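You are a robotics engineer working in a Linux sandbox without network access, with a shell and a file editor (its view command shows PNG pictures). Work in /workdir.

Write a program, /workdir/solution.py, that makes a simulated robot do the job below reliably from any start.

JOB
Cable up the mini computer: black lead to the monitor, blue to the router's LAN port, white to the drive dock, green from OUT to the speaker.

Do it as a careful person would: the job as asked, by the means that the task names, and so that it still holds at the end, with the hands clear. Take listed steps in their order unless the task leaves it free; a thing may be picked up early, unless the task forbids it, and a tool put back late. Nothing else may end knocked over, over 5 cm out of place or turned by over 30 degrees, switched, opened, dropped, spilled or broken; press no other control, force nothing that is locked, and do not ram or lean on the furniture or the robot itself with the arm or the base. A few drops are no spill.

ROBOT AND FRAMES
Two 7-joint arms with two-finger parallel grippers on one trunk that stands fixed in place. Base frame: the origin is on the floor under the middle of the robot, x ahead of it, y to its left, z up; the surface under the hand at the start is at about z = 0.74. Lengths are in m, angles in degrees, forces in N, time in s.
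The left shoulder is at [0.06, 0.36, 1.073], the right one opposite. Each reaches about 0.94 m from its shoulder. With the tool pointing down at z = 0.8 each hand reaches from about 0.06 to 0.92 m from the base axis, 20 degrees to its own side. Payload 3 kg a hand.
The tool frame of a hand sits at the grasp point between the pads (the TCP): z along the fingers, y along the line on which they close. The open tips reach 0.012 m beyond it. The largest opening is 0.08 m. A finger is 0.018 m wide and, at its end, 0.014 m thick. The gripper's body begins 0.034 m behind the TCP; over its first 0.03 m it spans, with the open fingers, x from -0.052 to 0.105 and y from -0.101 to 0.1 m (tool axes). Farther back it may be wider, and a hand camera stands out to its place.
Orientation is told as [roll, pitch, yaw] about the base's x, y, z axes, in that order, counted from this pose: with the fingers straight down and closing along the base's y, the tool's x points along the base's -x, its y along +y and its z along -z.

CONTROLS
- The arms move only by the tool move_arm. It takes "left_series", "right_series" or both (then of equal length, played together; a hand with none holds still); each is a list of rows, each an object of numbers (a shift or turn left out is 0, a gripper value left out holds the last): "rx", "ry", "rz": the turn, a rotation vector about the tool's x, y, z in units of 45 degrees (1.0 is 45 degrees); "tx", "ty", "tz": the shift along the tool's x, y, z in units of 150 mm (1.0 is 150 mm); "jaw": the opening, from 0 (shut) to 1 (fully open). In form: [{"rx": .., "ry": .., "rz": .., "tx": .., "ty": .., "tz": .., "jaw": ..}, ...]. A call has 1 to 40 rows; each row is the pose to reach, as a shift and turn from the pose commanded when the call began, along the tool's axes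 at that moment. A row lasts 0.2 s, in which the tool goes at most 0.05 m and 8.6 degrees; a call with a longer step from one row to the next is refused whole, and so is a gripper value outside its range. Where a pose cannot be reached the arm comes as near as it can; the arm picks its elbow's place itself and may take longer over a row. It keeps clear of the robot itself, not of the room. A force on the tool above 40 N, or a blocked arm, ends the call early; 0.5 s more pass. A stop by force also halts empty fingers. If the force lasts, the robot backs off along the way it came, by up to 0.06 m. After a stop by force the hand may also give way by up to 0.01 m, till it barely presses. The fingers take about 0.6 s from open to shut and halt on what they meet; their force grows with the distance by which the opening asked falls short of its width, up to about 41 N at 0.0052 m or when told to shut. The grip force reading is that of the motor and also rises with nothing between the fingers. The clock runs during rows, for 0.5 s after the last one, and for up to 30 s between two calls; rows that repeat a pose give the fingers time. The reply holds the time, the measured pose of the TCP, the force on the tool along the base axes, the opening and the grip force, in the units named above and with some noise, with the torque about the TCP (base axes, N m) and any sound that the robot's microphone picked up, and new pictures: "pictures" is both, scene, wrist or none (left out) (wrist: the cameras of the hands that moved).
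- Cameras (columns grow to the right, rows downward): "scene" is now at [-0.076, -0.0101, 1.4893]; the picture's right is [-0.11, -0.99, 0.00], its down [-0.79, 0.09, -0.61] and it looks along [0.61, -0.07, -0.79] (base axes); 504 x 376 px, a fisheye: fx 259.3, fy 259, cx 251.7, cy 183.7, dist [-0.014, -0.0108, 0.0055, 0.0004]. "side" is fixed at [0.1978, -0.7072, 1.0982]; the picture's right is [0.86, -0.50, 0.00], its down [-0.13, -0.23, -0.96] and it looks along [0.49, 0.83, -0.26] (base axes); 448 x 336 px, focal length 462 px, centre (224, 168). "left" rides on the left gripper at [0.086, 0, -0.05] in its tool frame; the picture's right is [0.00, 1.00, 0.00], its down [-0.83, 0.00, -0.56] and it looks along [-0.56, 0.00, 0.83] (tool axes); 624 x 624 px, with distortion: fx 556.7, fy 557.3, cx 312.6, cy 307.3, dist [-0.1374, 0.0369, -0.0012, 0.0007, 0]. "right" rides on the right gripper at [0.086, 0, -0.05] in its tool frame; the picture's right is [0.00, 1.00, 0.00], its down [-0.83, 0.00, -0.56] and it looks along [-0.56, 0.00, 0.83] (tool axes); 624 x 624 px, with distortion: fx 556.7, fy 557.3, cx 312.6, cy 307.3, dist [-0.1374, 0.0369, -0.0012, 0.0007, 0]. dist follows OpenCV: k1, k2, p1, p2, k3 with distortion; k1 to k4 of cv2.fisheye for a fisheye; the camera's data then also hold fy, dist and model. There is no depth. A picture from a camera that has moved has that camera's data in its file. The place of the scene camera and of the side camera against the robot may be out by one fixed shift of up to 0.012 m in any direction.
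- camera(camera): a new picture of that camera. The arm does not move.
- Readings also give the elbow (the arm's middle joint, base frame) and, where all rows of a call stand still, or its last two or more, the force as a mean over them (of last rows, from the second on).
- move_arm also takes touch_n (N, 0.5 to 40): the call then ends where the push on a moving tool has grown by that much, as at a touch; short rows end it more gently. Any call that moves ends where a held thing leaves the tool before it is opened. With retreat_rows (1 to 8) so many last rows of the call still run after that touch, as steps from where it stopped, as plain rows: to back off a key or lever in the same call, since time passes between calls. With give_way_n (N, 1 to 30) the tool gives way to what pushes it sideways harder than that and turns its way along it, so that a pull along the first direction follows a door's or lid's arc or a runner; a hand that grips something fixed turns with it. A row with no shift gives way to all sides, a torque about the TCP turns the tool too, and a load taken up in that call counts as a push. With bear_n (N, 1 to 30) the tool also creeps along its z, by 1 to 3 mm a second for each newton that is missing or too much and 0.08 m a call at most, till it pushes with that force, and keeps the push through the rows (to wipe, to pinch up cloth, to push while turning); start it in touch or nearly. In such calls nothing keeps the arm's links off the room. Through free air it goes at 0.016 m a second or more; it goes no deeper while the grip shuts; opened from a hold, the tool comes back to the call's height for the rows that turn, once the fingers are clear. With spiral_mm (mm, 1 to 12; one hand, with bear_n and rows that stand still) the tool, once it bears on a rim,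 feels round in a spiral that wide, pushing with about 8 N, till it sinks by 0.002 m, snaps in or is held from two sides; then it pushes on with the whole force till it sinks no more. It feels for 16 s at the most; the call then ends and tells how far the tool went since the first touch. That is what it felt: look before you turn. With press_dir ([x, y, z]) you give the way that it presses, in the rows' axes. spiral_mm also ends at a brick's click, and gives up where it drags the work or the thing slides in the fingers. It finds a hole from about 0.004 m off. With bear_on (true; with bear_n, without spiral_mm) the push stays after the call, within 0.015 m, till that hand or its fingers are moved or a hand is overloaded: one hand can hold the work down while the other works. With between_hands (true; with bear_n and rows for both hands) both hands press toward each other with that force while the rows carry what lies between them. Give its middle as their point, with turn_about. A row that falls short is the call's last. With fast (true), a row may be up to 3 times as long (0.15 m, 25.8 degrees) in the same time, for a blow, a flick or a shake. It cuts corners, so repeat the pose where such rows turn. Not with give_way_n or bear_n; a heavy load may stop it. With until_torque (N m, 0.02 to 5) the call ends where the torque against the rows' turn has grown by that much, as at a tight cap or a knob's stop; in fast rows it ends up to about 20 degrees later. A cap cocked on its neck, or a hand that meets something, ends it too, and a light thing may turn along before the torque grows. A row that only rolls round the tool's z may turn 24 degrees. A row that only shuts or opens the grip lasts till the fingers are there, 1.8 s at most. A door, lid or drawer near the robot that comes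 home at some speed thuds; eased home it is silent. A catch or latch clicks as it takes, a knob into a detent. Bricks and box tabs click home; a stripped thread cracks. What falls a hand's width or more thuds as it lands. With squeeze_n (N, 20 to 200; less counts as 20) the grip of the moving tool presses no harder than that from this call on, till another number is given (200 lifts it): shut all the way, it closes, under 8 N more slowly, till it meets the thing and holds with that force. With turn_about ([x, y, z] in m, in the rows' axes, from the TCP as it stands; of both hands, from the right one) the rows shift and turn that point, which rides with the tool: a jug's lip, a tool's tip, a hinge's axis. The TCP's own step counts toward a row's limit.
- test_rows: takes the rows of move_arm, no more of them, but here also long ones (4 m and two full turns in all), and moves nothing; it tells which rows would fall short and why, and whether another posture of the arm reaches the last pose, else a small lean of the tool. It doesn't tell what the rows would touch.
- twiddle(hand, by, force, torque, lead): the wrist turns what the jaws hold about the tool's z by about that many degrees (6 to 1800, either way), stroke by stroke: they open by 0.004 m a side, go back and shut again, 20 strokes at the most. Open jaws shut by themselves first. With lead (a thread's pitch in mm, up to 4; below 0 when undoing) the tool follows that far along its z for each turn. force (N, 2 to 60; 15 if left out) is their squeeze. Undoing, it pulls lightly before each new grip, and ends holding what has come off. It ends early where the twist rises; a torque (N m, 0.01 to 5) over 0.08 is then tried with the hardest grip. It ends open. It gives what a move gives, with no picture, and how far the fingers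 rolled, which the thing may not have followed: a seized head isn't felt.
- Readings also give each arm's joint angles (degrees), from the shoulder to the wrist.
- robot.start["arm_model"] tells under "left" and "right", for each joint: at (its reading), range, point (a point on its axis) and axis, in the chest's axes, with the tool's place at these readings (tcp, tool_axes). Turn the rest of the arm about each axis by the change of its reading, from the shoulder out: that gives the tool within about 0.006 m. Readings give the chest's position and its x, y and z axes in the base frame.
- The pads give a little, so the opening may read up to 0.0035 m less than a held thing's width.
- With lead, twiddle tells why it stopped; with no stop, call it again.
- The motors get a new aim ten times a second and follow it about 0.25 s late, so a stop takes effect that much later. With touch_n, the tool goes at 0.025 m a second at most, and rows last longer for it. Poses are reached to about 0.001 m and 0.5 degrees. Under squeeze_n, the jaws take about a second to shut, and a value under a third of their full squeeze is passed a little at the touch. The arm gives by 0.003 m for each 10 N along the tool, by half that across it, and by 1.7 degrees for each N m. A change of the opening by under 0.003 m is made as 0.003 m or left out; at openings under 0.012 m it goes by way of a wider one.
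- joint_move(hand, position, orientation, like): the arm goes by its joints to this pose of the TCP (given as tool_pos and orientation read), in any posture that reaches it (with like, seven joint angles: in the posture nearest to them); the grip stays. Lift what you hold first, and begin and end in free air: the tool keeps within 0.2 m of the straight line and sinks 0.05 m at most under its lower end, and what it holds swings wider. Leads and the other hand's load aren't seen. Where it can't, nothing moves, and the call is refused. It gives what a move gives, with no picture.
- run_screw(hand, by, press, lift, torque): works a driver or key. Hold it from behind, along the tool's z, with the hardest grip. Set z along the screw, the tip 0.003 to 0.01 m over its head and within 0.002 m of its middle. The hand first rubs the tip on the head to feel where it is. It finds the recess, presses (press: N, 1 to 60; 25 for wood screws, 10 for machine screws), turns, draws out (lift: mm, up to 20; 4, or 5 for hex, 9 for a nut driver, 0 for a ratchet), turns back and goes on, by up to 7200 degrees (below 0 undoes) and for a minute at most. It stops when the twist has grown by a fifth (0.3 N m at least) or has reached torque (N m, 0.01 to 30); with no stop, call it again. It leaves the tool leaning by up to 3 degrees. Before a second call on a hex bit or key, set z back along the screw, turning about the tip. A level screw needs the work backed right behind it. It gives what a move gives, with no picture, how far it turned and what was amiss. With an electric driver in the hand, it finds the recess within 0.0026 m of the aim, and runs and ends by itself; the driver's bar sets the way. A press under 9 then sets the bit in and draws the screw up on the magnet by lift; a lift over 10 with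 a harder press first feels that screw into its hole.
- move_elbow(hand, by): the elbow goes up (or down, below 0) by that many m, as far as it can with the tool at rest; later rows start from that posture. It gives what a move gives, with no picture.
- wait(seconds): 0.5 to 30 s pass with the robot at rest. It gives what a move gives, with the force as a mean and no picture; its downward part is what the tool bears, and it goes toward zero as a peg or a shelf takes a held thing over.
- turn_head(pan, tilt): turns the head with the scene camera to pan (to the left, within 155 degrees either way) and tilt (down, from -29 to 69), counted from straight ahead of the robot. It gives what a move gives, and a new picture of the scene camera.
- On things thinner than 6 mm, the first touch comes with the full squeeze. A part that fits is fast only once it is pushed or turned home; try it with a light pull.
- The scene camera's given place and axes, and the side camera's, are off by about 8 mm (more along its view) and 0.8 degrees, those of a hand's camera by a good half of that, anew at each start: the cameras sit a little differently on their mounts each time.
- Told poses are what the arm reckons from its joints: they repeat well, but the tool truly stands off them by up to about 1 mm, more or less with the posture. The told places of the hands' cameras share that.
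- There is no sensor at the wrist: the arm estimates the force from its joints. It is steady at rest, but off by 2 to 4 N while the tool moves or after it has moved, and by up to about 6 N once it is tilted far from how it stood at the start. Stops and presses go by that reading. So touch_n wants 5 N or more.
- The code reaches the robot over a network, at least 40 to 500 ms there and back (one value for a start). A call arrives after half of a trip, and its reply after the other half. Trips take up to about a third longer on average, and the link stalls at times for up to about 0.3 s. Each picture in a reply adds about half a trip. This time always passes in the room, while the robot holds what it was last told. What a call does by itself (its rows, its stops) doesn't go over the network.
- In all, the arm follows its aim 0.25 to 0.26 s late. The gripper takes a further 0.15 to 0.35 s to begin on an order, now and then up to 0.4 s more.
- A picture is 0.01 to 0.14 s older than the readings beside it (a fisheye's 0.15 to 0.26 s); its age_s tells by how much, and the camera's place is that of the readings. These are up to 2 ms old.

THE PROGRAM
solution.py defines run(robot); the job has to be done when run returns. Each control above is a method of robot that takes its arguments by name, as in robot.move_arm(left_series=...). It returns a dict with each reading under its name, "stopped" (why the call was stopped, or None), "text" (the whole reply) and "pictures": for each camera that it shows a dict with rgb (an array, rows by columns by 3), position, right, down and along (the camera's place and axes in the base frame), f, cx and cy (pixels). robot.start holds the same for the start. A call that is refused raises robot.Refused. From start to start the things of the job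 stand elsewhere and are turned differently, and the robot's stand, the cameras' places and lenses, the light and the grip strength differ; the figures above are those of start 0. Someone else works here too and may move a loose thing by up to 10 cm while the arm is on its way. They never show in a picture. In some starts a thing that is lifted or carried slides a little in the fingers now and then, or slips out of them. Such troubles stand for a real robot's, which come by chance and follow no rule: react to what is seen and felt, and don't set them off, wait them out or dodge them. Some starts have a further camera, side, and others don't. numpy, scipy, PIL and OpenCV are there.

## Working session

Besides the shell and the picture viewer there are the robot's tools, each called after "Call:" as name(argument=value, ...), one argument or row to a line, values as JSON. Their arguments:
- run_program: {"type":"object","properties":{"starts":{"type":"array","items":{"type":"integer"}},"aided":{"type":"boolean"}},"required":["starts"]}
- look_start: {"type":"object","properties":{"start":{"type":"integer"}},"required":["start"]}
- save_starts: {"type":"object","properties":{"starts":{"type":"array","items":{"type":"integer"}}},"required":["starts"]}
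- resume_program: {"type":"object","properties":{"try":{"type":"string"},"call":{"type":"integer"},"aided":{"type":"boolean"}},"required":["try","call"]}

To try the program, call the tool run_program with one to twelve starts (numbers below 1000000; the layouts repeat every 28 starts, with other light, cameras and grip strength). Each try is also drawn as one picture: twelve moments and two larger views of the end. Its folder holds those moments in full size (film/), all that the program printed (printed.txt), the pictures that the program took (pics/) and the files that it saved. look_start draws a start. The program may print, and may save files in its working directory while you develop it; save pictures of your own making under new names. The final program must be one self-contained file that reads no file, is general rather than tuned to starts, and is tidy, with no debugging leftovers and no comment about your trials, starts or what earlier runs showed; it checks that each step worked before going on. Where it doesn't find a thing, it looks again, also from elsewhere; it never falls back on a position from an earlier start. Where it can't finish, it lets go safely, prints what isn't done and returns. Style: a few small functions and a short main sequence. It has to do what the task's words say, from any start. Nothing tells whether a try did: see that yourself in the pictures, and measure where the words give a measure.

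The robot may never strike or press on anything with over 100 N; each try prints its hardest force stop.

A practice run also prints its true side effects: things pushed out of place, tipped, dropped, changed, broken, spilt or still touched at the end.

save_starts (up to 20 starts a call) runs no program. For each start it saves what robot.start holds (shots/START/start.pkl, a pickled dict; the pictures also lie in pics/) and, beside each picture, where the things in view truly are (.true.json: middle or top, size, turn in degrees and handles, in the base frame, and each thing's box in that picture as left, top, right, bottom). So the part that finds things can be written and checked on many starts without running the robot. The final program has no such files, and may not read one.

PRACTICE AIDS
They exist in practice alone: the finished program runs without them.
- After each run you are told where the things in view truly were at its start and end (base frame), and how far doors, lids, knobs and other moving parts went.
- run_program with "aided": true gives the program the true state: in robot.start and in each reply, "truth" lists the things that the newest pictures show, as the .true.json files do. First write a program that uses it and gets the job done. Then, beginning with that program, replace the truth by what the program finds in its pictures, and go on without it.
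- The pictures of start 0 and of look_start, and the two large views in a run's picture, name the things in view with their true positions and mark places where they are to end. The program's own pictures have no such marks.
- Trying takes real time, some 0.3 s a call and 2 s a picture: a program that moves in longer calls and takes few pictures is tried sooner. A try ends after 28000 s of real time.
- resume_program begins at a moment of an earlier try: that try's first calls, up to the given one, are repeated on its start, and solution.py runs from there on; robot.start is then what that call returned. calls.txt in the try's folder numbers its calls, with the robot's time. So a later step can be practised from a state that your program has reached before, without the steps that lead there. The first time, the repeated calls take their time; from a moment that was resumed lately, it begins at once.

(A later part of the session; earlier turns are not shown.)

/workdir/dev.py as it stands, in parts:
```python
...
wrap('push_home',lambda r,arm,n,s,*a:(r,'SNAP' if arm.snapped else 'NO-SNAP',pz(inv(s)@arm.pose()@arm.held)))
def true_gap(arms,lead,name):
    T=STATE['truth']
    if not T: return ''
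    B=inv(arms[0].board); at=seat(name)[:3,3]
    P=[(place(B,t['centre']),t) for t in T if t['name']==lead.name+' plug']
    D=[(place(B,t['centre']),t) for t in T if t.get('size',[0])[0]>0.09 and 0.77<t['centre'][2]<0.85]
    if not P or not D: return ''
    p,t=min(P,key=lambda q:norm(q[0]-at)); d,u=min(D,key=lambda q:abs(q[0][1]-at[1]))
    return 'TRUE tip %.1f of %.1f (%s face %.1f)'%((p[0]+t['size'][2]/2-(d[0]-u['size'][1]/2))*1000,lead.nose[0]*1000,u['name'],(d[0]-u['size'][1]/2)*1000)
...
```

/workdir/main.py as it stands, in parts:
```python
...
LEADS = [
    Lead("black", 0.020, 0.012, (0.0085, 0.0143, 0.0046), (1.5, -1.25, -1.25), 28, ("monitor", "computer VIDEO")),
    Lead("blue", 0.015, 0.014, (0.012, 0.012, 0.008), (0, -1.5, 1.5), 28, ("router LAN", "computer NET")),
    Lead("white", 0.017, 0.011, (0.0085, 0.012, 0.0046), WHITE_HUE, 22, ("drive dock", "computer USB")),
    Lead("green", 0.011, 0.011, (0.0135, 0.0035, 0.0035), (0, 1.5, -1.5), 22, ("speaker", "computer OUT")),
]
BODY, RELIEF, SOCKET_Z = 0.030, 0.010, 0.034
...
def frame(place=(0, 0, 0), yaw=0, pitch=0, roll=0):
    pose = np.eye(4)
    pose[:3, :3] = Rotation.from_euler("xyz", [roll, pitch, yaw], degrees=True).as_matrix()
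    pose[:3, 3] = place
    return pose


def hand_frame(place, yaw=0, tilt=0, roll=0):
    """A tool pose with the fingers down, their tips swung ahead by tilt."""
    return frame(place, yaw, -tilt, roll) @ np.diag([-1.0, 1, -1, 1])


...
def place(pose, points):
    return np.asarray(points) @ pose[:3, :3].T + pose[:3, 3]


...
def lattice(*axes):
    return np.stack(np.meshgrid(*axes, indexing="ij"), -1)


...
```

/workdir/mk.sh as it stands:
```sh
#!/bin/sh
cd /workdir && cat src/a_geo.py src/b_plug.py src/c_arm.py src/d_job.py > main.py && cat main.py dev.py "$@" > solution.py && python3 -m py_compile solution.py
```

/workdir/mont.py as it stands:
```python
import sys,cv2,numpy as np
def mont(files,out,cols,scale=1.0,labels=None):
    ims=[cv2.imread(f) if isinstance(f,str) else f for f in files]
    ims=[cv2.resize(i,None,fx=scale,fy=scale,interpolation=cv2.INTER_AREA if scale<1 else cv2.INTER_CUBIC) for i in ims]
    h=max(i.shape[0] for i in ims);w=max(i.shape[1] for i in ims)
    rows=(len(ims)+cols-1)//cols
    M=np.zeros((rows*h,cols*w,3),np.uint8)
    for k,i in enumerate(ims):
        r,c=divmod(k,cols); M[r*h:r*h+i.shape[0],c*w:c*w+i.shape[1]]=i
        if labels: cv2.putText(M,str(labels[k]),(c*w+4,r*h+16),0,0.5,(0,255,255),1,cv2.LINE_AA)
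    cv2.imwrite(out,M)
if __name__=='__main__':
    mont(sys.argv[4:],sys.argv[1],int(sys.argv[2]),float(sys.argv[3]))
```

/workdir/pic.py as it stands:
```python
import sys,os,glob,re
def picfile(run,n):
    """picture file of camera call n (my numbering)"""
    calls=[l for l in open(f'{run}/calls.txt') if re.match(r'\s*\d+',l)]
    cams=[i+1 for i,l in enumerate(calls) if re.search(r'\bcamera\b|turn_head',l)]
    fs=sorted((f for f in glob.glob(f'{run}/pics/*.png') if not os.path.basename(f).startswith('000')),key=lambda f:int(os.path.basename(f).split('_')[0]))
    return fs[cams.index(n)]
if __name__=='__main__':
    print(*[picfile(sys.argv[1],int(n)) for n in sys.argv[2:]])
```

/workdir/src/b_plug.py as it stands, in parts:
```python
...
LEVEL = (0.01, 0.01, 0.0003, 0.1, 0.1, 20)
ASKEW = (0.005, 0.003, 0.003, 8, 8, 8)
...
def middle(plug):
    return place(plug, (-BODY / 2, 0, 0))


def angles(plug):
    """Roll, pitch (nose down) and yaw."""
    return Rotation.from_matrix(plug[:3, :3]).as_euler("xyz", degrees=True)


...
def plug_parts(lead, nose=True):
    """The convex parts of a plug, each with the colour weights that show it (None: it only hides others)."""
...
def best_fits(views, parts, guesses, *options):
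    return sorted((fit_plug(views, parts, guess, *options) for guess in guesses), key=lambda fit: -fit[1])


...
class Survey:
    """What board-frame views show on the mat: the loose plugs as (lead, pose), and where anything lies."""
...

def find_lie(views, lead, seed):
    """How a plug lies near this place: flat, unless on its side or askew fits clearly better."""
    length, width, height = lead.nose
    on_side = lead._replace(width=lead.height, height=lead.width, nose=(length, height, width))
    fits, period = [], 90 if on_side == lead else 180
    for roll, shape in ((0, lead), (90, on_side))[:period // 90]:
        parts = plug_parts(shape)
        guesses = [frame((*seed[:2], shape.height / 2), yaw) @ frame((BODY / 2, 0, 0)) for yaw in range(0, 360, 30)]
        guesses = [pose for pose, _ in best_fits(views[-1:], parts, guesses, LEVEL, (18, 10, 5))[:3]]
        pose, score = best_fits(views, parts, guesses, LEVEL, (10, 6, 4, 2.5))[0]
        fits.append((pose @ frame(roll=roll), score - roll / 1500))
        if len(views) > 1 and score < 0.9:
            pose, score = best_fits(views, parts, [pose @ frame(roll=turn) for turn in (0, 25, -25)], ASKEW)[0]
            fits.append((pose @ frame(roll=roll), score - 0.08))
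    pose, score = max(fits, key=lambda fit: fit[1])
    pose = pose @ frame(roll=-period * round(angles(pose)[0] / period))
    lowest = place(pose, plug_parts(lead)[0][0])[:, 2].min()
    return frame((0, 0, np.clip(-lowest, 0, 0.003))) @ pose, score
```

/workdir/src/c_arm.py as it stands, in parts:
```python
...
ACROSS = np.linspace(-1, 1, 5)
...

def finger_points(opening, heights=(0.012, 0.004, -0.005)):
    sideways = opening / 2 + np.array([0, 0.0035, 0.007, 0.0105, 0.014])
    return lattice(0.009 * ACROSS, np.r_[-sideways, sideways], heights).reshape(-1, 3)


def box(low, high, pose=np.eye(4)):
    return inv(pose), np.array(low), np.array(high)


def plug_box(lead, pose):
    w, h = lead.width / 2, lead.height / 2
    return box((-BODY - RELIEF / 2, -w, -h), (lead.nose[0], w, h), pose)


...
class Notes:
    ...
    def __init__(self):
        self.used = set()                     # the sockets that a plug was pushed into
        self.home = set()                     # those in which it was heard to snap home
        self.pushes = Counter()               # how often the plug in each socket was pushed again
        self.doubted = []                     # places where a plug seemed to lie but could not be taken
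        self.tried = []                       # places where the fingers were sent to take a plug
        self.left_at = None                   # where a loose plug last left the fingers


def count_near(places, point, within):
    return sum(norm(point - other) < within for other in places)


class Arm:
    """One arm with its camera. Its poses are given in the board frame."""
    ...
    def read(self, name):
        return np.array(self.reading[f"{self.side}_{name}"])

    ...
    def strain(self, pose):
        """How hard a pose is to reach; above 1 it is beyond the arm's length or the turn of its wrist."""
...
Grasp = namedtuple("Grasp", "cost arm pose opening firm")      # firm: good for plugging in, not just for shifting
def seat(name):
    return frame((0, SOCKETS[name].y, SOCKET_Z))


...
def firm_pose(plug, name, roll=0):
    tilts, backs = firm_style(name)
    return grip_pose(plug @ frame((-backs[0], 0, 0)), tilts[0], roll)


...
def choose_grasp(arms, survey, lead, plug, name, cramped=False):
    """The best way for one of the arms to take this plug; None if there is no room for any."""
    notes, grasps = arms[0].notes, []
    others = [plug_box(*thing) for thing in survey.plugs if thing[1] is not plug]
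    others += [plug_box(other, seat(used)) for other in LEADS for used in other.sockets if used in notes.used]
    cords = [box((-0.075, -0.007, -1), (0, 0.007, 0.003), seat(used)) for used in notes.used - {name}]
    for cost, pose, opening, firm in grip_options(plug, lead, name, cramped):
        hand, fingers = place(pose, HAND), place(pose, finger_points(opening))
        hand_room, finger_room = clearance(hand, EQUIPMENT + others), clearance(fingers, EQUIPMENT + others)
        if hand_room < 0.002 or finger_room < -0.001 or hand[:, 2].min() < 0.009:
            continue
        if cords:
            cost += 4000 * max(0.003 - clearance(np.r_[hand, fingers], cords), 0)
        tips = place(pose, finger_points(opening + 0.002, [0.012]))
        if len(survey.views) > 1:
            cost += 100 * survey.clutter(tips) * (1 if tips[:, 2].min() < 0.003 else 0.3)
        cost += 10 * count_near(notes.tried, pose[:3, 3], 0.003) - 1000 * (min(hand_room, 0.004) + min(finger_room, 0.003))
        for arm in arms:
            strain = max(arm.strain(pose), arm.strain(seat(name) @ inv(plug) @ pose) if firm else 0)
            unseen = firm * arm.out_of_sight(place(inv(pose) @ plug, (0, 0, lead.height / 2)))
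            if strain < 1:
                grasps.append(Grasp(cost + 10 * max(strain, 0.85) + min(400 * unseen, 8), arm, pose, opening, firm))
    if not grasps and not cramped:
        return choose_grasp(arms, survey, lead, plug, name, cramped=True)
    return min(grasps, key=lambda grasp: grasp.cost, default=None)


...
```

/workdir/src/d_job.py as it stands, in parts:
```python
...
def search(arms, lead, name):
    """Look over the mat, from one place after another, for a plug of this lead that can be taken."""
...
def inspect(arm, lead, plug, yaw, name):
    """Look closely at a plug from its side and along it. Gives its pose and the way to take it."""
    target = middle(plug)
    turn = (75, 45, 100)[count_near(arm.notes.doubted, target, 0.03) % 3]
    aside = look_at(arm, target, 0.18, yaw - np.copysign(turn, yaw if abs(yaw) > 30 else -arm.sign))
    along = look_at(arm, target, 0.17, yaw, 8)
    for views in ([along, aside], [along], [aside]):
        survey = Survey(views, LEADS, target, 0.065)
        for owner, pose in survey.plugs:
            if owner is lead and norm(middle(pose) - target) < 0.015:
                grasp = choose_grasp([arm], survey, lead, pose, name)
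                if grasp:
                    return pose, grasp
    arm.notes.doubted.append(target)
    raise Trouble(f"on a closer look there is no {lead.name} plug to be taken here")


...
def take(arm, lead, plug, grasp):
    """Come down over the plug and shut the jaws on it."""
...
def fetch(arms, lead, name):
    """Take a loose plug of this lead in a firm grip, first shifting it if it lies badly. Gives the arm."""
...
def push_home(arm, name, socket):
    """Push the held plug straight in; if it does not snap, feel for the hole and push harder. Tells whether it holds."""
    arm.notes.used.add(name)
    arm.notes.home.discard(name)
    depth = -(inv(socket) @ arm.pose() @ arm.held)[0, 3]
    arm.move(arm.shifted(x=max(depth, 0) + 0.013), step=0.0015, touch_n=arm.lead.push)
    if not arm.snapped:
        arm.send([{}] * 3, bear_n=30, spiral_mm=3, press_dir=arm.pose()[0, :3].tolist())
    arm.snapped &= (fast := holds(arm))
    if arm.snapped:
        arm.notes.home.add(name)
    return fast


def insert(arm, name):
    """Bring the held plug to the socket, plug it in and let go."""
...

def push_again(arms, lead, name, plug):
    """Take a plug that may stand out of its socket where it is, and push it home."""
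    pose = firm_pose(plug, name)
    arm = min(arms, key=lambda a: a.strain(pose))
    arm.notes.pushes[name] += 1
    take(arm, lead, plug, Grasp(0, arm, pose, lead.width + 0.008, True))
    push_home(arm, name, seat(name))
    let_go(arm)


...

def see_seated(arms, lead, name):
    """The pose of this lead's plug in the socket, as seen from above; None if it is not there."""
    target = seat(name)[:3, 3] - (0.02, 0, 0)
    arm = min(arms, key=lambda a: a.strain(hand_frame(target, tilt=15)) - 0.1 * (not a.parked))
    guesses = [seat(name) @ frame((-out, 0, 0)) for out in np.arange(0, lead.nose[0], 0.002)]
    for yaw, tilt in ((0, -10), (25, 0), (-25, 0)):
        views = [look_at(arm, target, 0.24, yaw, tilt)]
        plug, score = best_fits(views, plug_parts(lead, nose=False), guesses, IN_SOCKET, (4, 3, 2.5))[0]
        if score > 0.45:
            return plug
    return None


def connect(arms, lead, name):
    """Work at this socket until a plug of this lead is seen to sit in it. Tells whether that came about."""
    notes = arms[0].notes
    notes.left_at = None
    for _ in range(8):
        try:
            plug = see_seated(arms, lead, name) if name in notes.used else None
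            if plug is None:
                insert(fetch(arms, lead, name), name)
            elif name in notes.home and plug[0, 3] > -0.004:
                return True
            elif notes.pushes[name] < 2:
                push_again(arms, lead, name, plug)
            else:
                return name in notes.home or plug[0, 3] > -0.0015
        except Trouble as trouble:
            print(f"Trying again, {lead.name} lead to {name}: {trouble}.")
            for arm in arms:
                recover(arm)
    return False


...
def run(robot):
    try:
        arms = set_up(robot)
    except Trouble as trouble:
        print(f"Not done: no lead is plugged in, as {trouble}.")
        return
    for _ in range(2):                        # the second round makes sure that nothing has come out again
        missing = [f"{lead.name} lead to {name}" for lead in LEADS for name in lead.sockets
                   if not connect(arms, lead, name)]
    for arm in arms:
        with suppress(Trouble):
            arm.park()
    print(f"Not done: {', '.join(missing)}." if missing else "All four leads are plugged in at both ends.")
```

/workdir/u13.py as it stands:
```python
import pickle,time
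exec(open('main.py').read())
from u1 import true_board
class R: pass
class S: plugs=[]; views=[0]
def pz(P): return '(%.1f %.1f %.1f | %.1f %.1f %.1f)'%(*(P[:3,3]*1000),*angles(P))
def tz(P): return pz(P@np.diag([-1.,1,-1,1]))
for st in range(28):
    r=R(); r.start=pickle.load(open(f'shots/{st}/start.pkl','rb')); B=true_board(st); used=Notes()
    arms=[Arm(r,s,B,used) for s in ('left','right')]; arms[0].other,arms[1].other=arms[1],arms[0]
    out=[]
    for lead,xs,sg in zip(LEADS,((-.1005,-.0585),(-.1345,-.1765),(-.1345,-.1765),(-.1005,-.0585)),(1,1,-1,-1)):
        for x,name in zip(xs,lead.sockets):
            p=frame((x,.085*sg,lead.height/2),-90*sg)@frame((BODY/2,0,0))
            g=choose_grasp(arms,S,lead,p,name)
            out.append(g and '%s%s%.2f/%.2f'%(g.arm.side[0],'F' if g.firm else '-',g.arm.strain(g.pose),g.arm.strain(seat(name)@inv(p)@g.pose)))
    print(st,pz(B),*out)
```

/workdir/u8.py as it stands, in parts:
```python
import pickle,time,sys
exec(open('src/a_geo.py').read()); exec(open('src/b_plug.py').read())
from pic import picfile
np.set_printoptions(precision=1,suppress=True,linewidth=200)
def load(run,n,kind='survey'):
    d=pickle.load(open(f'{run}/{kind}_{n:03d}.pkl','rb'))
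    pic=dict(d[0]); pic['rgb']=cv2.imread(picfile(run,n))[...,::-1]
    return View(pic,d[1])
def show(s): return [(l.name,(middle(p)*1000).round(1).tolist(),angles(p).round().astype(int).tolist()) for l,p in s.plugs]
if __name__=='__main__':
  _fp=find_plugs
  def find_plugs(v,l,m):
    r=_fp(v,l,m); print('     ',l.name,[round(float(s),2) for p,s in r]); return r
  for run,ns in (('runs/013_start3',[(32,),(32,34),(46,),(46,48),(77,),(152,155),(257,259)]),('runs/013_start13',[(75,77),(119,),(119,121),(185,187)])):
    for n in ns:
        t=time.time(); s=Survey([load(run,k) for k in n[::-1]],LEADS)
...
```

```bash
cd /workdir && python3 mont.py v/a.png 3 0.8 $(python3 pic.py runs/018_start1014 235 238 240) 2>&1 | tail -1; ls runs/018_start1014/survey_2[2-6]*
```

```text
runs/018_start1014/survey_221.pkl
runs/018_start1014/survey_224.pkl
runs/018_start1014/survey_227.pkl
runs/018_start1014/survey_230.pkl
runs/018_start1014/survey_232.pkl
runs/018_start1014/survey_235.pkl
runs/018_start1014/survey_238.pkl
runs/018_start1014/survey_240.pkl
runs/018_start1014/survey_244.pkl
runs/018_start1014/survey_246.pkl
runs/018_start1014/survey_248.pkl
runs/018_start1014/survey_251.pkl
runs/018_start1014/survey_254.pkl
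runs/018_start1014/survey_256.pkl
runs/018_start1014/survey_258.pkl
runs/018_start1014/survey_261.pkl
runs/018_start1014/survey_264.pkl
runs/018_start1014/survey_266.pkl
runs/018_start1014/survey_269.pkl
```

```bash
cd /workdir && python3 mont.py v/a.png 3 0.8 $(python3 pic.py runs/018_start1014 217 238 240) 2>&1 | tail -1
```

```text
(no output)
```

View /workdir/v/a.png

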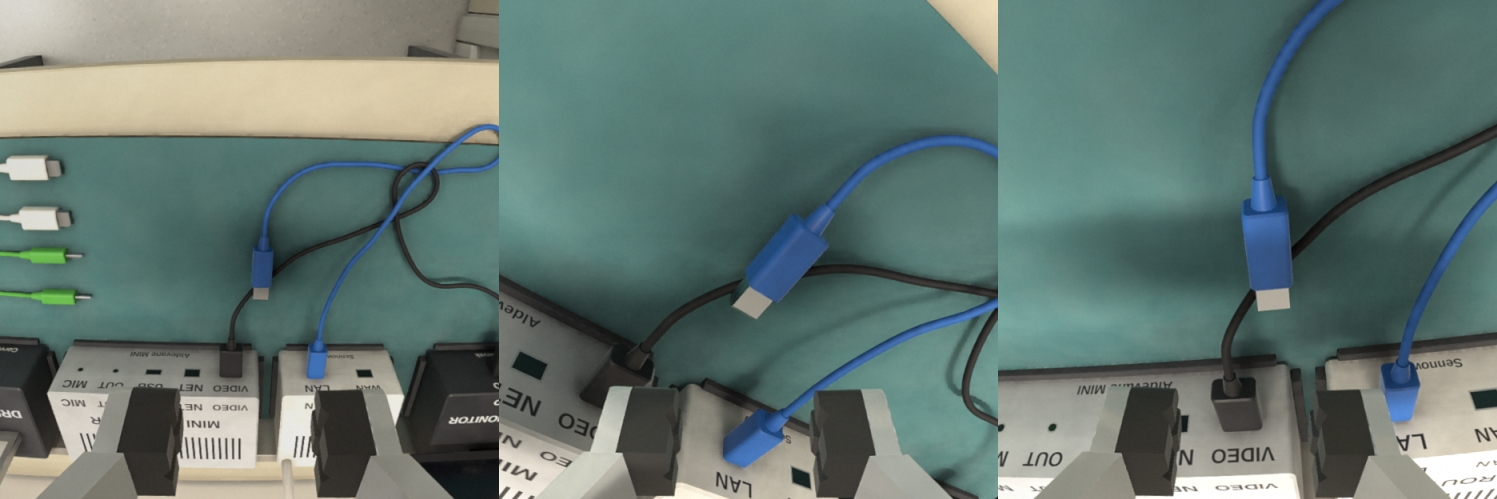

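```bash
cd /workdir && python3 brief.py runs/018_start1011 runs/018_start1016; grep -E 'see_seated|fit seat' runs/018_start1011/log.txt | cut -c1-200; ls runs/018_start1011 | grep -v -E 'survey|jpg'
```

```text
== runs/018_start1011  cal 34 cal 41
  l monitor        #50[0.1 0.8 0.0 | 1.7 0.0 0.0]0.87 SNAP
  l computer VIDEO
    !! FAULT slide black #77 [ 2.3 -1.7  6.4] #80[3.9 0.6 1.6 | 1.8 -6.6 -0.4]0.82
    !! FAULT drop black #81 plug (-23.2 65.9 34.2 | -0.1 -0.4 -0.0)
    !! insert #85 the black plug is not between the fingers +shift
  l computer VIDEO
    !! FAULT slide black #119 [1.3 1.2 5. ] #122[1.5 0.8 2.4 | 0.2 -6.3 0.1]0.81 SNAP
  l router LAN     #153[-1.9 0.8 0.5 | 1.4 0.3 -0.2]0.78 SNAP
  l computer NET   #183[-1.1 0.9 1.6 | -2.5 -0.2 0.2]0.83
    !! FAULT drop blue #185 plug (-19.6 32.2 35.1 | -0.0 0.0 0.2)
    !! insert #189 the blue plug is not between the fingers
  l computer NET   #219[-1.0 0.7 1.6 | 1.1 -2.3 -0.0]0.86 SNAP
  r drive dock     #250[-0.5 0.3 -0.0 | 1.2 0.0 0.0]0.99 SNAP
  l computer USB   #281[-0.9 1.0 0.1 | 1.4 -0.4 0.2]1.00 SNAP
  r speaker        #312[-0.2 0.3 1.2 | -2.4 -0.6 0.1]0.96 SNAP +shift
  l computer OUT   #357[-2.3 1.0 1.0 | -0.4 1.0 0.3]0.93 SNAP
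  END real 1028 s last seen 0.7/0 -1.2/-2 -0.3/0 0.3/0 -0.8/1 0.2/0 -0.5/0 -0.6/-0
== runs/018_start1016  cal 32 cal 35
  l monitor        #51[-1.3 -0.5 -0.4 | 3.5 -2.0 -0.9]0.76*
    !! FAULT slide black #53 [-1.1 -1.3  1.9] SNAP +shift
  l computer VIDEO #95[-0.7 -0.2 -0.7 | 1.3 -0.4 0.1]0.90 SNAP
  l router LAN     #126[-1.3 -0.2 0.5 | 0.6 0.1 -0.1]0.83
    !! FAULT drop blue #129 plug (-14.2 139.5 34.0 | -0.0 -0.1 -0.0)
    !! insert #133 the blue plug is not between the fingers
  l router LAN     #157[-1.1 -0.1 0.7 | 0.1 0.1 -0.0]0.75 SNAP
  l computer NET   <#184 pop> #188[-0.1 -0.2 0.1 | -4.2 -1.2 -0.2]0.78
    !! FAULT drop blue #189 plug (-26.3 32.2 32.5 | 0.0 0.2 0.1)
    !! insert #193 the blue plug is not between the fingers
  l computer NET   #218[-0.9 -0.2 -0.5 | 1.3 1.5 -0.0]0.76 SNAP
  r drive dock     #249[-0.5 0.5 0.9 | 0.1 -2.0 0.1]1.00 SNAP
  r computer USB   #279[0.3 0.5 0.3 | -0.7 -0.3 0.2]0.99 SNAP
  r speaker       
    !! FAULT drop green #307 plug (-84.4 -294.8 41.2 | -0.1 0.0 0.2)
    !! insert #311 the green plug is not between the fingers
  r speaker        #335[1.6 0.3 -0.6 | 0.6 -0.3 -0.1]0.77 SNAP +shift
  r computer OUT   #379[-0.1 0.6 1.5 | -2.1 -4.1 0.4]0.94 SNAP
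  l router LAN     #420[-1.9 -0.1 0.2 | 0.7 0.3 0.0]0.82 SNAP
  END real 1229 s last seen 0.0/-1 None/-60 -1.0/1 0.3/1 0.2/1 -0.2/-1 0.8/0 0.4/-1
  fit seat #60 change (-0.1 0.0 -0.1 | -0.1 -0.3 -0.3) score 0.60 (first 0.60 of 5)
  = see_seated ('(-0.1 0.0 -0.1 | -0.1 -0.3 -0.3)', 'TRUE tip 8.5 of 8.5 (small monitor face -0.2)')
  fit seat #132 change (0.8 -0.1 -1.0 | 0.0 0.8 -0.4) score 0.93 (first 0.93 of 5)
  = see_seated ('(0.8 -0.1 -1.0 | 0.0 0.8 -0.4)', 'TRUE tip 9.4 of 8.5 (mini computer face 0.2)')
  fit seat #163 change (-0.8 0.4 0.2 | -0.2 0.1 0.0) score 1.00 (first 0.99 of 6)
  = see_seated ('(-0.8 0.4 0.2 | -0.2 0.1 0.0)', 'TRUE tip 12.5 of 12.0 (router face -0.0)')
  fit seat #229 change (0.0 0.1 0.7 | 0.1 -0.1 -0.1) score 1.00 (first 0.99 of 6)
  = see_seated ('(0.0 0.1 0.7 | 0.1 -0.1 -0.1)', 'TRUE tip 13.5 of 12.0 (mini computer face 0.2)')
  fit seat #260 change (-0.5 0.5 0.5 | -0.6 -0.6 0.2) score 1.00 (first 1.00 of 5)
  = see_seated ('(-0.5 0.5 0.5 | -0.6 -0.6 0.2)', 'TRUE tip 8.5 of 8.5 (drive dock face -0.6)')
  fit seat #291 change (0.3 0.1 0.6 | -0.0 -0.1 -0.3) score 1.00 (first 1.00 of 5)
  = see_seated ('(0.3 0.1 0.6 | -0.0 -0.1 -0.3)', 'TRUE tip 9.5 of 8.5 (mini computer face 0.2)')
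  fit seat #322 change (-0.5 0.4 0.1 | -1.0 -0.2 1.1) score 0.98 (first 0.98 of 7)
  = see_seated ('(-0.5 0.4 0.1 | -1.0 -0.2 1.1)', 'TRUE tip 14.0 of 13.5 (speaker face -0.5)')
  fit seat #367 change (-0.5 0.0 0.6 | -0.0 -0.1 -0.2) score 0.97 (first 0.97 of 7)
  = see_seated ('(-0.5 0.0 0.6 | -0.0 -0.1 -0.2)', 'TRUE tip 13.0 of 13.5 (mini computer face 1.2)')
  fit seat #369 change (0.7 -0.4 0.1 | -0.1 -0.3 1.9) score 0.65 (first 0.65 of 5)
  = see_seated ('(0.7 -0.4 0.1 | -0.1 -0.3 1.9)', 'TRUE tip 8.5 of 8.5 (small monitor face -0.2)')
  fit seat #371 change (-1.2 1.1 0.3 | -0.4 -0.1 -3.5) score 0.62 (first 0.46 of 5)
  = see_seated ('(-1.2 1.1 0.3 | -0.4 -0.1 -3.5)', 'TRUE tip 6.4 of 8.5 (mini computer face 1.2)')
  fit seat #373 change (-0.3 0.3 -0.1 | -0.3 0.1 0.4) score 1.00 (first 1.00 of 6)
  = see_seated ('(-0.3 0.3 -0.1 | -0.3 0.1 0.4)', 'TRUE tip 12.5 of 12.0 (router face -0.0)')
  fit seat #375 change (0.3 0.1 0.6 | 0.1 -0.1 -0.7) score 1.00 (first 0.99 of 6)
  = see_seated ('(0.3 0.1 0.6 | 0.1 -0.1 -0.7)', 'TRUE tip 12.5 of 12.0 (mini computer face 1.2)')
  fit seat #377 change (-0.8 0.5 0.8 | 1.2 -1.0 1.3) score 1.00 (first 1.00 of 5)
  = see_seated ('(-0.8 0.5 0.8 | 1.2 -1.0 1.3)', 'TRUE tip 9.5 of 8.5 (drive dock face -0.6)')
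  fit seat #379 change (0.2 -0.1 0.6 | -0.2 -0.2 1.4) score 1.00 (first 1.00 of 5)
  = see_seated ('(0.2 -0.1 0.6 | -0.2 -0.2 1.4)', 'TRUE tip 8.5 of 8.5 (mini computer face 1.2)')
  fit seat #382 change (-0.5 0.7 0.8 | -0.9 -0.4 0.9) score 0.98 (first 0.97 of 7)
  = see_seated ('(-0.5 0.7 0.8 | -0.9 -0.4 0.9)', 'TRUE tip 14.0 of 13.5 (speaker face -0.5)')
  fit seat #385 change (-0.6 0.1 -0.1 | -0.0 0.1 -0.0) score 0.98 (first 0.98 of 7)
  = see_seated ('(-0.6 0.1 -0.1 | -0.0 0.1 -0.0)', 'TRUE tip 13.0 of 13.5 (mini computer face 1.2)')
calls.txt
film
film.png
log.txt
pics
printed.txt
solution.py
```

```bash
cd /workdir && cat > u17.py <<'E'
import re,glob,numpy as np,collections
rows=[]
for r in sorted(glob.glob('runs/01[678]_*')):
    cur=None; seen=collections.defaultdict(list); arm=None
    for l in open(r+'/log.txt'):
        if l.startswith('> connect'): cur=' '.join(l.split()[3:])
        m=re.match(r'   #\d+ t=\d+ ([lr])',l)
        if m: arm=m[1]
        if l.startswith(('> insert','> push_again')): seen[cur]=[]
        m=re.search(r"= see_seated \('\((.*?)\)'",l)
        if m:
            v=np.array(m[1].replace('|','').split(),float); seen[cur].append((arm,v))
            if len(seen[cur])>1:
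                a,b=seen[cur][-2:]
                rows.append((cur,a[0]==b[0],b[1]-a[1],r))
np.set_printoptions(precision=1,suppress=True,linewidth=200)
for n in sorted({r[0] for r in rows}):
    for same in (True,False):
        D=np.array([r[2] for r in rows if r[0]==n and r[1]==same])
        if len(D): print(n,same,len(D),'dx',np.sort(D[:,0]),'dyaw',np.sort(D[:,5])[[0,-1]])
E
python3 u17.py
```

```text
computer NET True 15 dx [-0.2 -0.1 -0.1 -0.1  0.   0.1  0.2  0.2  0.2  0.3  0.4  0.5  0.5  0.5  0.6] dyaw [-2.4  0.2]
computer OUT True 6 dx [-0.5 -0.5 -0.1 -0.1  0.1  0.3] dyaw [-0.1  0.2]
computer OUT False 10 dx [-1.2 -0.8 -0.5 -0.5 -0.3  0.   0.2  0.5  1.   1. ] dyaw [-0.2  1. ]
computer USB True 15 dx [-0.8 -0.7 -0.5 -0.5 -0.3 -0.1 -0.1 -0.1  0.   0.   0.1  0.2  0.2  0.3  0.7] dyaw [1.2 3.6]
computer USB False 1 dx [1.1] dyaw [2.1 2.1]
computer VIDEO True 16 dx [-2.  -0.5 -0.1  0.   0.2  0.5  0.6  0.6  0.7  0.8  0.8  0.9  1.1  1.1  1.3  1.3] dyaw [-4.3  0.9]
drive dock True 11 dx [-0.6 -0.6 -0.5 -0.2  0.   0.1  0.1  0.2  0.2  0.3  0.4] dyaw [-0.1  0.6]
drive dock False 5 dx [-1.2 -1.1 -0.4 -0.3 -0.1] dyaw [0.4 1.3]
monitor True 16 dx [-0.3 -0.3 -0.2  0.   0.   0.2  0.3  0.3  0.3  0.4  0.7  0.7  0.7  0.8  1.   1.1] dyaw [0.3 2.6]
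router LAN True 15 dx [-0.5 -0.3 -0.1  0.   0.1  0.1  0.1  0.1  0.2  0.2  0.3  0.4  0.5  0.5  0.8] dyaw [-0.6  0.4]
speaker True 16 dx [-0.8 -0.6 -0.6 -0.5 -0.5  0.   0.   0.   0.1  0.3  0.4  0.4  0.5  0.5  0.6  0.7] dyaw [-0.8  0.5]
```

```bash
cd /workdir && python3 - <<'E'
import re
def sub(f,a,b):
    s=open(f).read(); assert s.count(a)==1,(f,a,s.count(a)); open(f,'w').write(s.replace(a,b))
B,C,D='src/b_plug.py','src/c_arm.py','src/d_job.py'
s=open(B).read()
i=s.index('def find_lie')
s=s[:i]+'''def find_lie(views, lead, seed):
    """How a plug lies near this place: flat, unless on its side or askew fits clearly better."""
    length, width, height = lead.nose
    on_side = lead._replace(width=lead.height, height=lead.width, nose=(length, height, width))
    shapes = {0: lead} if on_side == lead else {0: lead, 90: on_side}
    fits = []
    for roll, shape in shapes.items():
        guesses = [frame((*seed[:2], shape.height / 2), yaw) @ frame((BODY / 2, 0, 0)) for yaw in range(0, 360, 30)]
        guesses = [pose for pose, _ in best_fits(views[-1:], plug_parts(shape), guesses, LEVEL, (18, 10, 5))[:3]]
        pose, score = best_fits(views, plug_parts(shape), guesses, LEVEL, (10, 6, 4, 2.5))[0]
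        fits.append((pose @ frame(roll=roll), score - roll / 1500))
    for roll, shape in [*shapes.items()] * 2 * (len(views) - 1):
        pose, score = max(fits, key=lambda fit: fit[1])
        if score < 0.9:
            guesses = [pose @ frame(roll=turn - angles(pose)[0]) for turn in (0, 25, -25)]
            pose, score = best_fits(views, plug_parts(shape), guesses, ASKEW)[0]
            fits.append((pose @ frame(roll=roll), score - 0.08 - roll / 3000))
    pose, score = max(fits, key=lambda fit: fit[1])
    period = 90 * len(shapes)
    pose = pose @ frame(roll=-period * round(angles(pose)[0] / period))
    lowest = place(pose, plug_parts(lead)[0][0])[:, 2].min()
    return frame((0, 0, np.clip(-lowest, 0, 0.003))) @ pose, score
'''
open(B,'w').write(s)
sub(C,'''def finger_points(opening, heights=(0.012, 0.004, -0.005)):
    sideways = opening / 2 + np.array([0, 0.0035, 0.007, 0.0105, 0.014])
    return lattice(0.009 * ACROSS, np.r_[-sideways, sideways], heights).reshape(-1, 3)
''','''def finger_points(opening, heights=(0.012, 0.003, -0.006, -0.012, -0.018, -0.026)):
    """Points in both fingers, which grow thicker toward the gripper's body."""
    points = lattice(0.009 * ACROSS, (ACROSS + 1) / 2, heights).reshape(-1, 3)
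    points[:, 1] = opening / 2 + points[:, 1] * np.interp(points[:, 2], (-0.026, -0.008), (0.026, 0.014))
    return np.r_[points, points * (1, -1, 1)]
''')
sub(C,'''def plug_box(lead, pose):
    w, h = lead.width / 2, lead.height / 2
    return box((-BODY - RELIEF / 2, -w, -h), (lead.nose[0], w, h), pose)
''','''def plug_box(lead, pose, below=0):
    w, h = lead.width / 2, lead.height / 2
    return box((-BODY - RELIEF / 2, -w, -h - below), (lead.nose[0], w, h), pose)
''')
sub(C,'''    others += [plug_box(other, seat(used)) for other in LEADS for used in other.sockets if used in notes.used]
    cords = [box((-0.075, -0.007, -1), (0, 0.007, 0.003), seat(used)) for used in notes.used - {name}]
''','''    seated = [(other, seat(used)) for other in LEADS for used in other.sockets if used in notes.used and used != name]
    others += [plug_box(*thing, below=SOCKET_Z) for thing in seated]
    cords = [box((-0.075, -0.007, -1), (0, 0.007, 0.003), pose) for _, pose in seated]
''')
sub(C,'''        self.used = set()                     # the sockets that a plug was pushed into
        self.home = set()                     # those in which it was heard to snap home
''','''        self.used = {}                        # the sockets that a plug was pushed into, and by which arm
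        self.home = {}                        # those in which it was heard to snap home, and how deep it first looked
''')
sub(C,'''        self.left_at = None                   # where a loose plug last left the fingers
''','''        self.left_at = None                   # where a loose plug last left the fingers

    def is_home(self, name, depth):
        """Whether the plug now seen at this depth has snapped home and not come out since."""
        if name in self.home and self.home[name] is None:
            self.home[name] = depth
        return name in self.home and depth > max(self.home[name] - 0.0013, -0.004)
''')
sub(D,'''        for owner, pose in survey.plugs:
            if owner is lead and norm(middle(pose) - target) < 0.015:
''','''        for owner, pose in sorted(survey.plugs, key=lambda thing: norm(middle(thing[1]) - target)):
            if owner is lead and norm(middle(pose) - target) < 0.03:
''')
sub(D,'''    arm.notes.used.add(name)
    arm.notes.home.discard(name)
''','''    arm.notes.used[name] = arm
    arm.notes.home.pop(name, None)
''')
sub(D,"        arm.notes.home.add(name)\n","        arm.notes.home[name] = None\n")
sub(D,'''def push_again(arms, lead, name, plug):
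    """Take a plug that may stand out of its socket where it is, and push it home."""
    pose = firm_pose(plug, name)
    arm = min(arms, key=lambda a: a.strain(pose))
    arm.notes.pushes[name] += 1
    take(arm, lead, plug, Grasp(0, arm, pose, lead.width + 0.008, True))
''','''def push_again(arm, lead, name, plug):
    """Take a plug that may stand out of its socket where it is, and push it home."""
    arm.notes.pushes[name] += 1
    take(arm, lead, plug, Grasp(0, arm, firm_pose(plug, name), lead.width + 0.005, True))
''')
sub(D,'''def see_seated(arms, lead, name):
    """The pose of this lead's plug in the socket, as seen from above; None if it is not there."""
    target = seat(name)[:3, 3] - (0.02, 0, 0)
    arm = min(arms, key=lambda a: a.strain(hand_frame(target, tilt=15)) - 0.1 * (not a.parked))
''','''def see_seated(arm, lead, name):
    """The pose of this lead's plug in the socket, as seen from above; None if it is not there."""
    target = seat(name)[:3, 3] - (0.02, 0, 0)
''')
sub(D,'''            plug = see_seated(arms, lead, name) if name in notes.used else None
            if plug is None:
                insert(fetch(arms, lead, name), name)
            elif name in notes.home and plug[0, 3] > -0.004:
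                return True
            elif notes.pushes[name] < 2:
                push_again(arms, lead, name, plug)
            else:
                return name in notes.home or plug[0, 3] > -0.0015
''','''            plug = see_seated(notes.used[name], lead, name) if name in notes.used else None
            if plug is None:
                insert(fetch(arms, lead, name), name)
            elif notes.is_home(name, plug[0, 3]):
                return True
            elif notes.pushes[name] < 2:
                push_again(notes.used[name], lead, name, plug)
            else:
                return plug[0, 3] > -0.0015
''')
sub(D,'''    for _ in range(2):                        # the second round makes sure that nothing has come out again
        missing = [f"{lead.name} lead to {name}" for lead in LEADS for name in lead.sockets
                   if not connect(arms, lead, name)]
''','''    for _ in range(5):                        # handling one lead may unplug another: go round until nothing needs doing
        grips = len(arms[0].notes.tried)
        missing = [f"{lead.name} lead to {name}" for lead in LEADS for name in lead.sockets
                   if not connect(arms, lead, name)]
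        if len(arms[0].notes.tried) == grips:
            break
''')
sub('dev.py',"def true_gap(arms,lead,name):","def true_gap(arm,lead,name):\n    arms=[arm]")
E
cat > u18.py <<'E'
from u8 import *
for run,ns,c in (('runs/018_start1014',[(238,240),(264,266),(290,292),(315,317)],(-.091,.09,0)),):
    for n in ns:
        t=time.time(); s=Survey([load(run,k) for k in n[::-1]],LEADS,c,0.065)
        print(run,n,'%.1fs'%(time.time()-t),show(s))
E
python3 u18.py
```

```text
runs/018_start1014 (238, 240) 1.2s [('blue', [-100.6, 90.5, 19.2], [3, 7, 178])]
runs/018_start1014 (264, 266) 1.1s [('blue', [-100.9, 90.7, 18.7], [-2, -11, -2])]
runs/018_start1014 (290, 292) 1.1s [('blue', [-101.0, 90.6, 18.6], [-1, -11, -2])]
runs/018_start1014 (315, 317) 1.1s [('blue', [-101.1, 90.7, 18.6], [-1, -10, -2])]
```

```bash
cd /workdir && python3 - <<'E'
def sub(f,a,b):
    s=open(f).read(); assert s.count(a)==1,(f,a,s.count(a)); open(f,'w').write(s.replace(a,b))
sub('src/b_plug.py','''            guesses = [pose @ frame(roll=turn - angles(pose)[0]) for turn in (0, 25, -25)]
''','''            guesses = [pose @ frame(roll=turn - angles(pose)[0]) for turn in (0, 25, -25)]
            guesses.append(guesses[0] @ frame((-BODY, 0, 0), 180))
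''')
E
python3 u18.py; python3 u8.py; ./mk.sh; python3 u13.py
```

```text
runs/018_start1014 (238, 240) 1.2s [('blue', [-100.8, 90.6, 18.7], [-1, -10, -2])]
runs/018_start1014 (264, 266) 1.2s [('blue', [-100.9, 90.7, 18.7], [-2, -11, -2])]
runs/018_start1014 (290, 292) 1.2s [('blue', [-101.0, 90.6, 18.6], [-1, -11, -2])]
runs/018_start1014 (315, 317) 1.2s [('blue', [-101.1, 90.7, 18.6], [-1, -10, -2])]
      black [0.98, 0.94]
      blue [1.0, 1.0]
      white [0.88, 0.89, 0.7]
      green [0.99, 0.99]
runs/013_start3 (32,) 2.9s
    black [-100.8, 83.7, 6.0] [0, 0, -90]
    black [-58.7, 84.0, 6.0] [0, 0, -90]
    blue [-176.6, 84.9, 7.0] [0, 0, -90]
    blue [-134.4, 84.9, 7.0] [0, 0, -90]
    green [-100.3, -86.2, 5.5] [0, 0, 90]
    green [-58.3, -86.1, 5.5] [0, 0, 90]
    white [-176.6, -85.5, 5.6] [0, 0, 90]
    white [-134.4, -85.7, 5.6] [0, 0, 90]
      black [0.98, 0.83]
      blue [0.78, 0.97]
      white [0.59, 0.59]
      green [0.94, 0.79]
runs/013_start3 (32, 34) 4.1s
    black [-100.3, 84.5, 6.0] [0, 0, -90]
    black [-58.2, 84.5, 6.0] [0, 0, -90]
    blue [-176.2, 85.0, 7.0] [0, 0, -90]
    blue [-134.1, 85.0, 7.0] [0, 0, -90]
    green [-100.4, -86.2, 5.5] [0, 0, 89]
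    green [-58.2, -85.9, 5.5] [0, 0, 90]
    white [-176.4, -85.1, 5.5] [0, 0, 90]
    white [-134.3, -84.7, 5.5] [0, 0, 91]
      black [0.86, 0.75]
      blue [0.9, 1.0]
      white [0.88, 0.89, 0.57]
      green [0.99, 0.99]
runs/013_start3 (46,) 2.8s
    black [-108.2, 16.9, 6.0] [0, 0, -67]
    black [-103.9, 76.8, 6.0] [0, 0, -63]
    blue [-176.6, 84.9, 7.0] [0, 0, -90]
    blue [-134.1, 84.3, 7.1] [0, 0, -86]
    green [-100.4, -86.0, 5.5] [0, 0, 90]
    green [-58.4, -85.9, 5.5] [0, 0, 90]
    white [-176.6, -85.6, 5.6] [0, 0, 90]
    white [-134.5, -85.3, 5.6] [0, 0, 90]
    white [-96.7, 70.7, 5.5] [0, 0, -61]
      black [0.85, 0.92]
      blue [0.79, 0.89]
      white [0.88, 0.73]
      green [0.99]
runs/013_start3 (46, 48) 5.6s
    black [-107.8, 14.9, 8.0] [1, 12, -61]
    black [-101.6, 76.5, 5.0] [5, -4, -64]
    blue [-175.8, 85.1, 7.0] [0, 0, -90]
    blue [-133.5, 84.6, 7.0] [0, 0, -86]
    green [-57.8, -85.8, 5.5] [0, 0, 90]
    white [-175.9, -84.8, 5.5] [0, 0, 90]
    white [-134.1, -83.7, 5.5] [0, 0, 90]
      black [0.75]
      blue [0.91, 1.0]
      white [0.87, 0.85]
      green [0.99, 1.0]
runs/013_start3 (77,) 2.2s
    black [-117.2, 71.0, 10.0] [-90, 0, -74]
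    blue [-176.7, 84.9, 7.0] [0, 0, -90]
    blue [-133.8, 84.5, 7.1] [0, 0, -86]
    green [-100.5, -86.0, 5.5] [0, 0, 90]
    green [-58.6, -85.9, 5.5] [0, 0, 90]
    white [-176.7, -85.1, 5.6] [0, 0, 90]
    white [-134.6, -85.4, 5.6] [0, 0, 90]
      black [0.68]
      blue [0.91, 0.83]
      white [0.69, 0.69]
      green [0.91, 0.99]
runs/013_start3 (152, 155) 3.7s
    black [-116.2, 71.1, 10.0] [-90, 0, -74]
    blue [-175.7, 84.9, 7.0] [0, 0, -90]
    blue [-132.6, 84.1, 8.5] [7, 3, -86]
    green [-99.8, -85.7, 5.5] [0, 0, 90]
    green [-57.9, -85.7, 5.5] [0, 0, 90]
    white [-176.1, -85.0, 5.5] [0, 0, 90]
    white [-134.0, -85.1, 5.5] [0, 0, 90]
      black [0.73]
      blue [0.89, 0.98]
      white [0.81, 0.83]
      green [0.79, 0.93]
runs/013_start3 (257, 259) 3.5s
    black [-116.4, 71.1, 10.0] [-90, 0, -74]
    blue [-175.9, 84.8, 7.0] [0, 0, -90]
    blue [-133.3, 84.6, 7.1] [0, 0, -86]
    green [-99.7, -86.1, 5.5] [0, 0, 90]
    green [-57.9, -86.5, 5.5] [0, 0, 90]
    white [-176.0, -85.0, 5.5] [0, 0, 90]
    white [-134.0, -85.9, 5.6] [0, 0, 90]
      black [0.92]
      blue [0.96, 0.87]
      white [0.73, 0.89]
      green [0.99]
runs/013_start13 (75, 77) 3.6s
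    black [-109.5, 24.1, 8.1] [1, 11, -54]
    blue [-176.8, 86.0, 7.0] [0, 0, -89]
    blue [-134.7, 81.7, 7.0] [0, 0, -90]
    green [-58.2, -85.3, 5.5] [0, 0, 90]
    white [-176.6, -84.4, 6.8] [-3, 4, 90]
    white [-134.5, -85.1, 6.8] [2, 4, 89]
      black [0.65]
      blue [1.0, 0.92]
      white [0.87, 0.87]
      green [1.0, 1.0]
runs/013_start13 (119,) 2.1s
    black [-106.8, 61.6, 6.0] [0, 0, -35]
    blue [-176.8, 85.5, 7.0] [0, 0, -89]
    blue [-134.8, 81.3, 7.0] [0, 0, -90]
    green [-100.6, -85.2, 5.5] [0, 0, 90]
    green [-58.6, -85.3, 5.5] [0, 0, 90]
    white [-176.9, -84.3, 5.6] [0, 0, 90]
    white [-134.8, -84.9, 5.5] [0, 0, 90]
      black [0.87]
      blue [0.97, 0.91]
      white [0.71]
      green [1.0]
runs/013_start13 (119, 121) 4.1s
    black [-104.8, 59.6, 8.6] [1, 15, -31]
    blue [-176.8, 86.1, 7.0] [0, 0, -89]
    blue [-134.7, 81.7, 7.0] [0, 0, -90]
    green [-100.6, -85.1, 5.5] [0, 0, 90]
    white [-134.8, -82.7, 5.5] [0, 0, 90]
      black [0.85]
      blue [0.88, 1.0]
      white [0.59]
      green [0.78, 0.99]
runs/013_start13 (185, 187) 4.8s
    black [-109.0, 62.8, 8.5] [0, 16, -26]
    blue [-176.6, 85.9, 7.0] [0, 0, -89]
    blue [-134.8, 82.0, 7.0] [0, 0, -92]
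    green [-100.9, -85.1, 5.5] [0, 0, 90]
    green [-58.8, -84.9, 5.5] [0, 0, 90]
    white [-135.0, -82.8, 5.5] [0, 0, 91]
0 (744.4 -7.3 746.0 | 0.0 0.0 -1.8) lF0.77/0.78 l-0.82/0.96 lF0.75/0.83 lF0.69/0.89 rF0.73/0.80 rF0.68/0.90 rF0.73/0.70 r-0.81/0.97
1 (777.6 50.4 746.0 | 0.0 0.0 -6.8) lF0.80/0.86 l-0.84/0.97 lF0.78/0.86 lF0.72/0.89 rF0.80/0.85 rF0.75/0.98 rF0.79/0.73 r-0.88/1.05
2 (776.0 80.3 746.0 | 0.0 0.0 -1.4) lF0.77/0.82 l-0.82/0.95 lF0.75/0.84 lF0.69/0.87 rF0.82/0.88 rF0.77/1.00 rF0.82/0.77 r-0.90/1.07
3 (810.0 182.5 746.0 | 0.0 0.0 0.0) lF0.80/0.87 l-0.83/0.95 lF0.77/0.86 lF0.71/0.88 rF0.94/0.99 r-0.93/1.18 rF0.93/0.87 l-0.89/1.11
4 (783.9 51.4 746.0 | 0.0 0.0 -2.9) lF0.80/0.84 l-0.84/0.97 lF0.77/0.86 lF0.72/0.90 rF0.81/0.87 rF0.76/0.99 rF0.81/0.76 r-0.89/1.06
5 (788.4 58.7 746.0 | 0.0 0.0 1.0) lF0.79/0.82 l-0.84/0.97 lF0.77/0.85 lF0.71/0.90 rF0.83/0.90 rF0.78/1.00 rF0.83/0.79 r-0.91/1.07
6 (761.4 84.2 746.0 | 0.0 0.0 -1.8) lF0.75/0.80 l-0.79/0.93 lF0.73/0.82 lF0.67/0.85 rF0.81/0.87 rF0.76/0.99 rF0.80/0.75 r-0.89/1.06
7 (797.8 81.4 746.0 | 0.0 0.0 1.5) lF0.80/0.83 l-0.84/0.98 lF0.77/0.86 lF0.72/0.90 rF0.86/0.92 rF0.80/1.00 rF0.86/0.82 r-0.93/1.10
8 (765.9 50.9 746.0 | 0.0 0.0 -2.9) lF0.77/0.82 l-0.82/0.95 lF0.75/0.84 lF0.69/0.88 rF0.79/0.85 rF0.74/0.97 rF0.79/0.74 r-0.87/1.04
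9 (800.0 84.7 746.0 | 0.0 0.0 -0.7) lF0.80/0.85 l-0.84/0.98 lF0.78/0.87 lF0.72/0.90 rF0.86/0.92 rF0.81/1.00 rF0.85/0.81 r-0.94/1.10
10 (742.5 24.7 746.0 | 0.0 0.0 0.4) lF0.75/0.76 l-0.80/0.93 lF0.72/0.80 lF0.67/0.86 rF0.75/0.82 rF0.70/0.92 rF0.75/0.72 r-0.83/0.99
11 (757.2 62.6 746.0 | 0.0 0.0 -4.0) lF0.76/0.81 l-0.80/0.93 lF0.74/0.82 lF0.68/0.86 rF0.79/0.84 rF0.74/0.97 rF0.78/0.72 r-0.87/1.04
12 (774.5 -7.4 746.0 | 0.0 0.0 -6.3) lF0.82/0.86 l-0.86/1.00 lF0.80/0.88 lF0.74/0.92 rF0.76/0.82 rF0.71/0.94 rF0.76/0.72 r-0.84/1.01
13 (778.9 165.9 746.0 | 0.0 0.0 -6.2) lF0.77/0.87 l-0.80/0.92 lF0.75/0.84 lF0.69/0.85 rF0.89/0.93 r-0.89/1.13 rF0.87/0.79 r-0.97/1.15
14 (779.3 81.2 746.0 | 0.0 0.0 1.7) lF0.77/0.80 l-0.82/0.95 lF0.75/0.83 lF0.69/0.88 rF0.83/0.90 rF0.78/1.00 rF0.83/0.79 r-0.91/1.07
15 (772.6 60.2 746.0 | 0.0 0.0 6.2) lF0.76/0.76 l-0.81/0.95 lF0.74/0.82 lF0.68/0.88 rF0.82/0.89 rF0.76/0.97 rF0.83/0.81 r-0.89/1.05
16 (791.0 50.2 746.0 | 0.0 0.0 -0.7) lF0.80/0.83 l-0.85/0.98 lF0.78/0.86 lF0.72/0.91 rF0.82/0.89 rF0.77/0.99 rF0.82/0.78 r-0.90/1.07
17 (792.5 45.7 746.0 | 0.0 0.0 0.4) lF0.80/0.83 l-0.85/0.99 lF0.78/0.86 lF0.72/0.91 rF0.83/0.89 rF0.77/0.99 rF0.83/0.79 r-0.90/1.06
18 (818.9 132.6 746.0 | 0.0 0.0 -2.2) lF0.82/0.89 l-0.86/0.98 lF0.80/0.89 lF0.74/0.91 rF0.91/0.97 r-0.90/1.15 rF0.90/0.84 r-0.99/1.16
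19 (774.0 51.7 746.0 | 0.0 0.0 -0.7) lF0.78/0.81 l-0.82/0.96 lF0.76/0.84 lF0.70/0.89 rF0.80/0.87 rF0.75/0.97 rF0.80/0.76 r-0.88/1.05
20 (754.0 -16.0 746.0 | 0.0 0.0 -3.4) lF0.79/0.81 l-0.84/0.98 lF0.77/0.85 lF0.71/0.90 rF0.74/0.80 rF0.68/0.90 rF0.74/0.70 r-0.81/0.97
21 (768.6 79.1 746.0 | 0.0 0.0 2.7) lF0.75/0.78 l-0.80/0.94 lF0.73/0.81 lF0.67/0.86 rF0.82/0.89 rF0.77/0.99 rF0.82/0.78 r-0.90/1.06
22 (794.3 111.8 746.0 | 0.0 0.0 2.4) lF0.78/0.82 l-0.82/0.96 lF0.76/0.84 lF0.70/0.88 rF0.87/0.94 rF0.81/1.00 rF0.87/0.83 r-0.95/1.11
23 (781.0 44.3 746.0 | 0.0 0.0 0.7) lF0.79/0.81 l-0.83/0.97 lF0.76/0.85 lF0.71/0.90 rF0.81/0.88 rF0.76/0.98 rF0.81/0.78 r-0.89/1.05
24 (780.5 59.0 746.0 | 0.0 0.0 -4.6) lF0.80/0.85 l-0.83/0.97 lF0.77/0.86 lF0.71/0.89 rF0.81/0.87 rF0.76/0.99 rF0.80/0.75 r-0.89/1.06
25 (793.0 68.1 746.0 | 0.0 0.0 5.4) lF0.78/0.79 l-0.84/0.98 lF0.76/0.84 lF0.71/0.90 rF0.85/0.92 rF0.81/1.00 rF0.86/0.83 r-0.92/1.08
26 (734.5 64.1 746.0 | 0.0 0.0 -0.4) lF0.72/0.75 l-0.77/0.90 lF0.70/0.78 lF0.64/0.83 rF0.76/0.82 rF0.71/0.94 rF0.76/0.72 r-0.84/1.01
27 (755.4 80.6 746.0 | 0.0 0.0 -2.5) lF0.75/0.80 l-0.79/0.92 lF0.72/0.81 lF0.67/0.85 rF0.80/0.85 rF0.75/0.98 rF0.79/0.74 r-0.88/1.05
```

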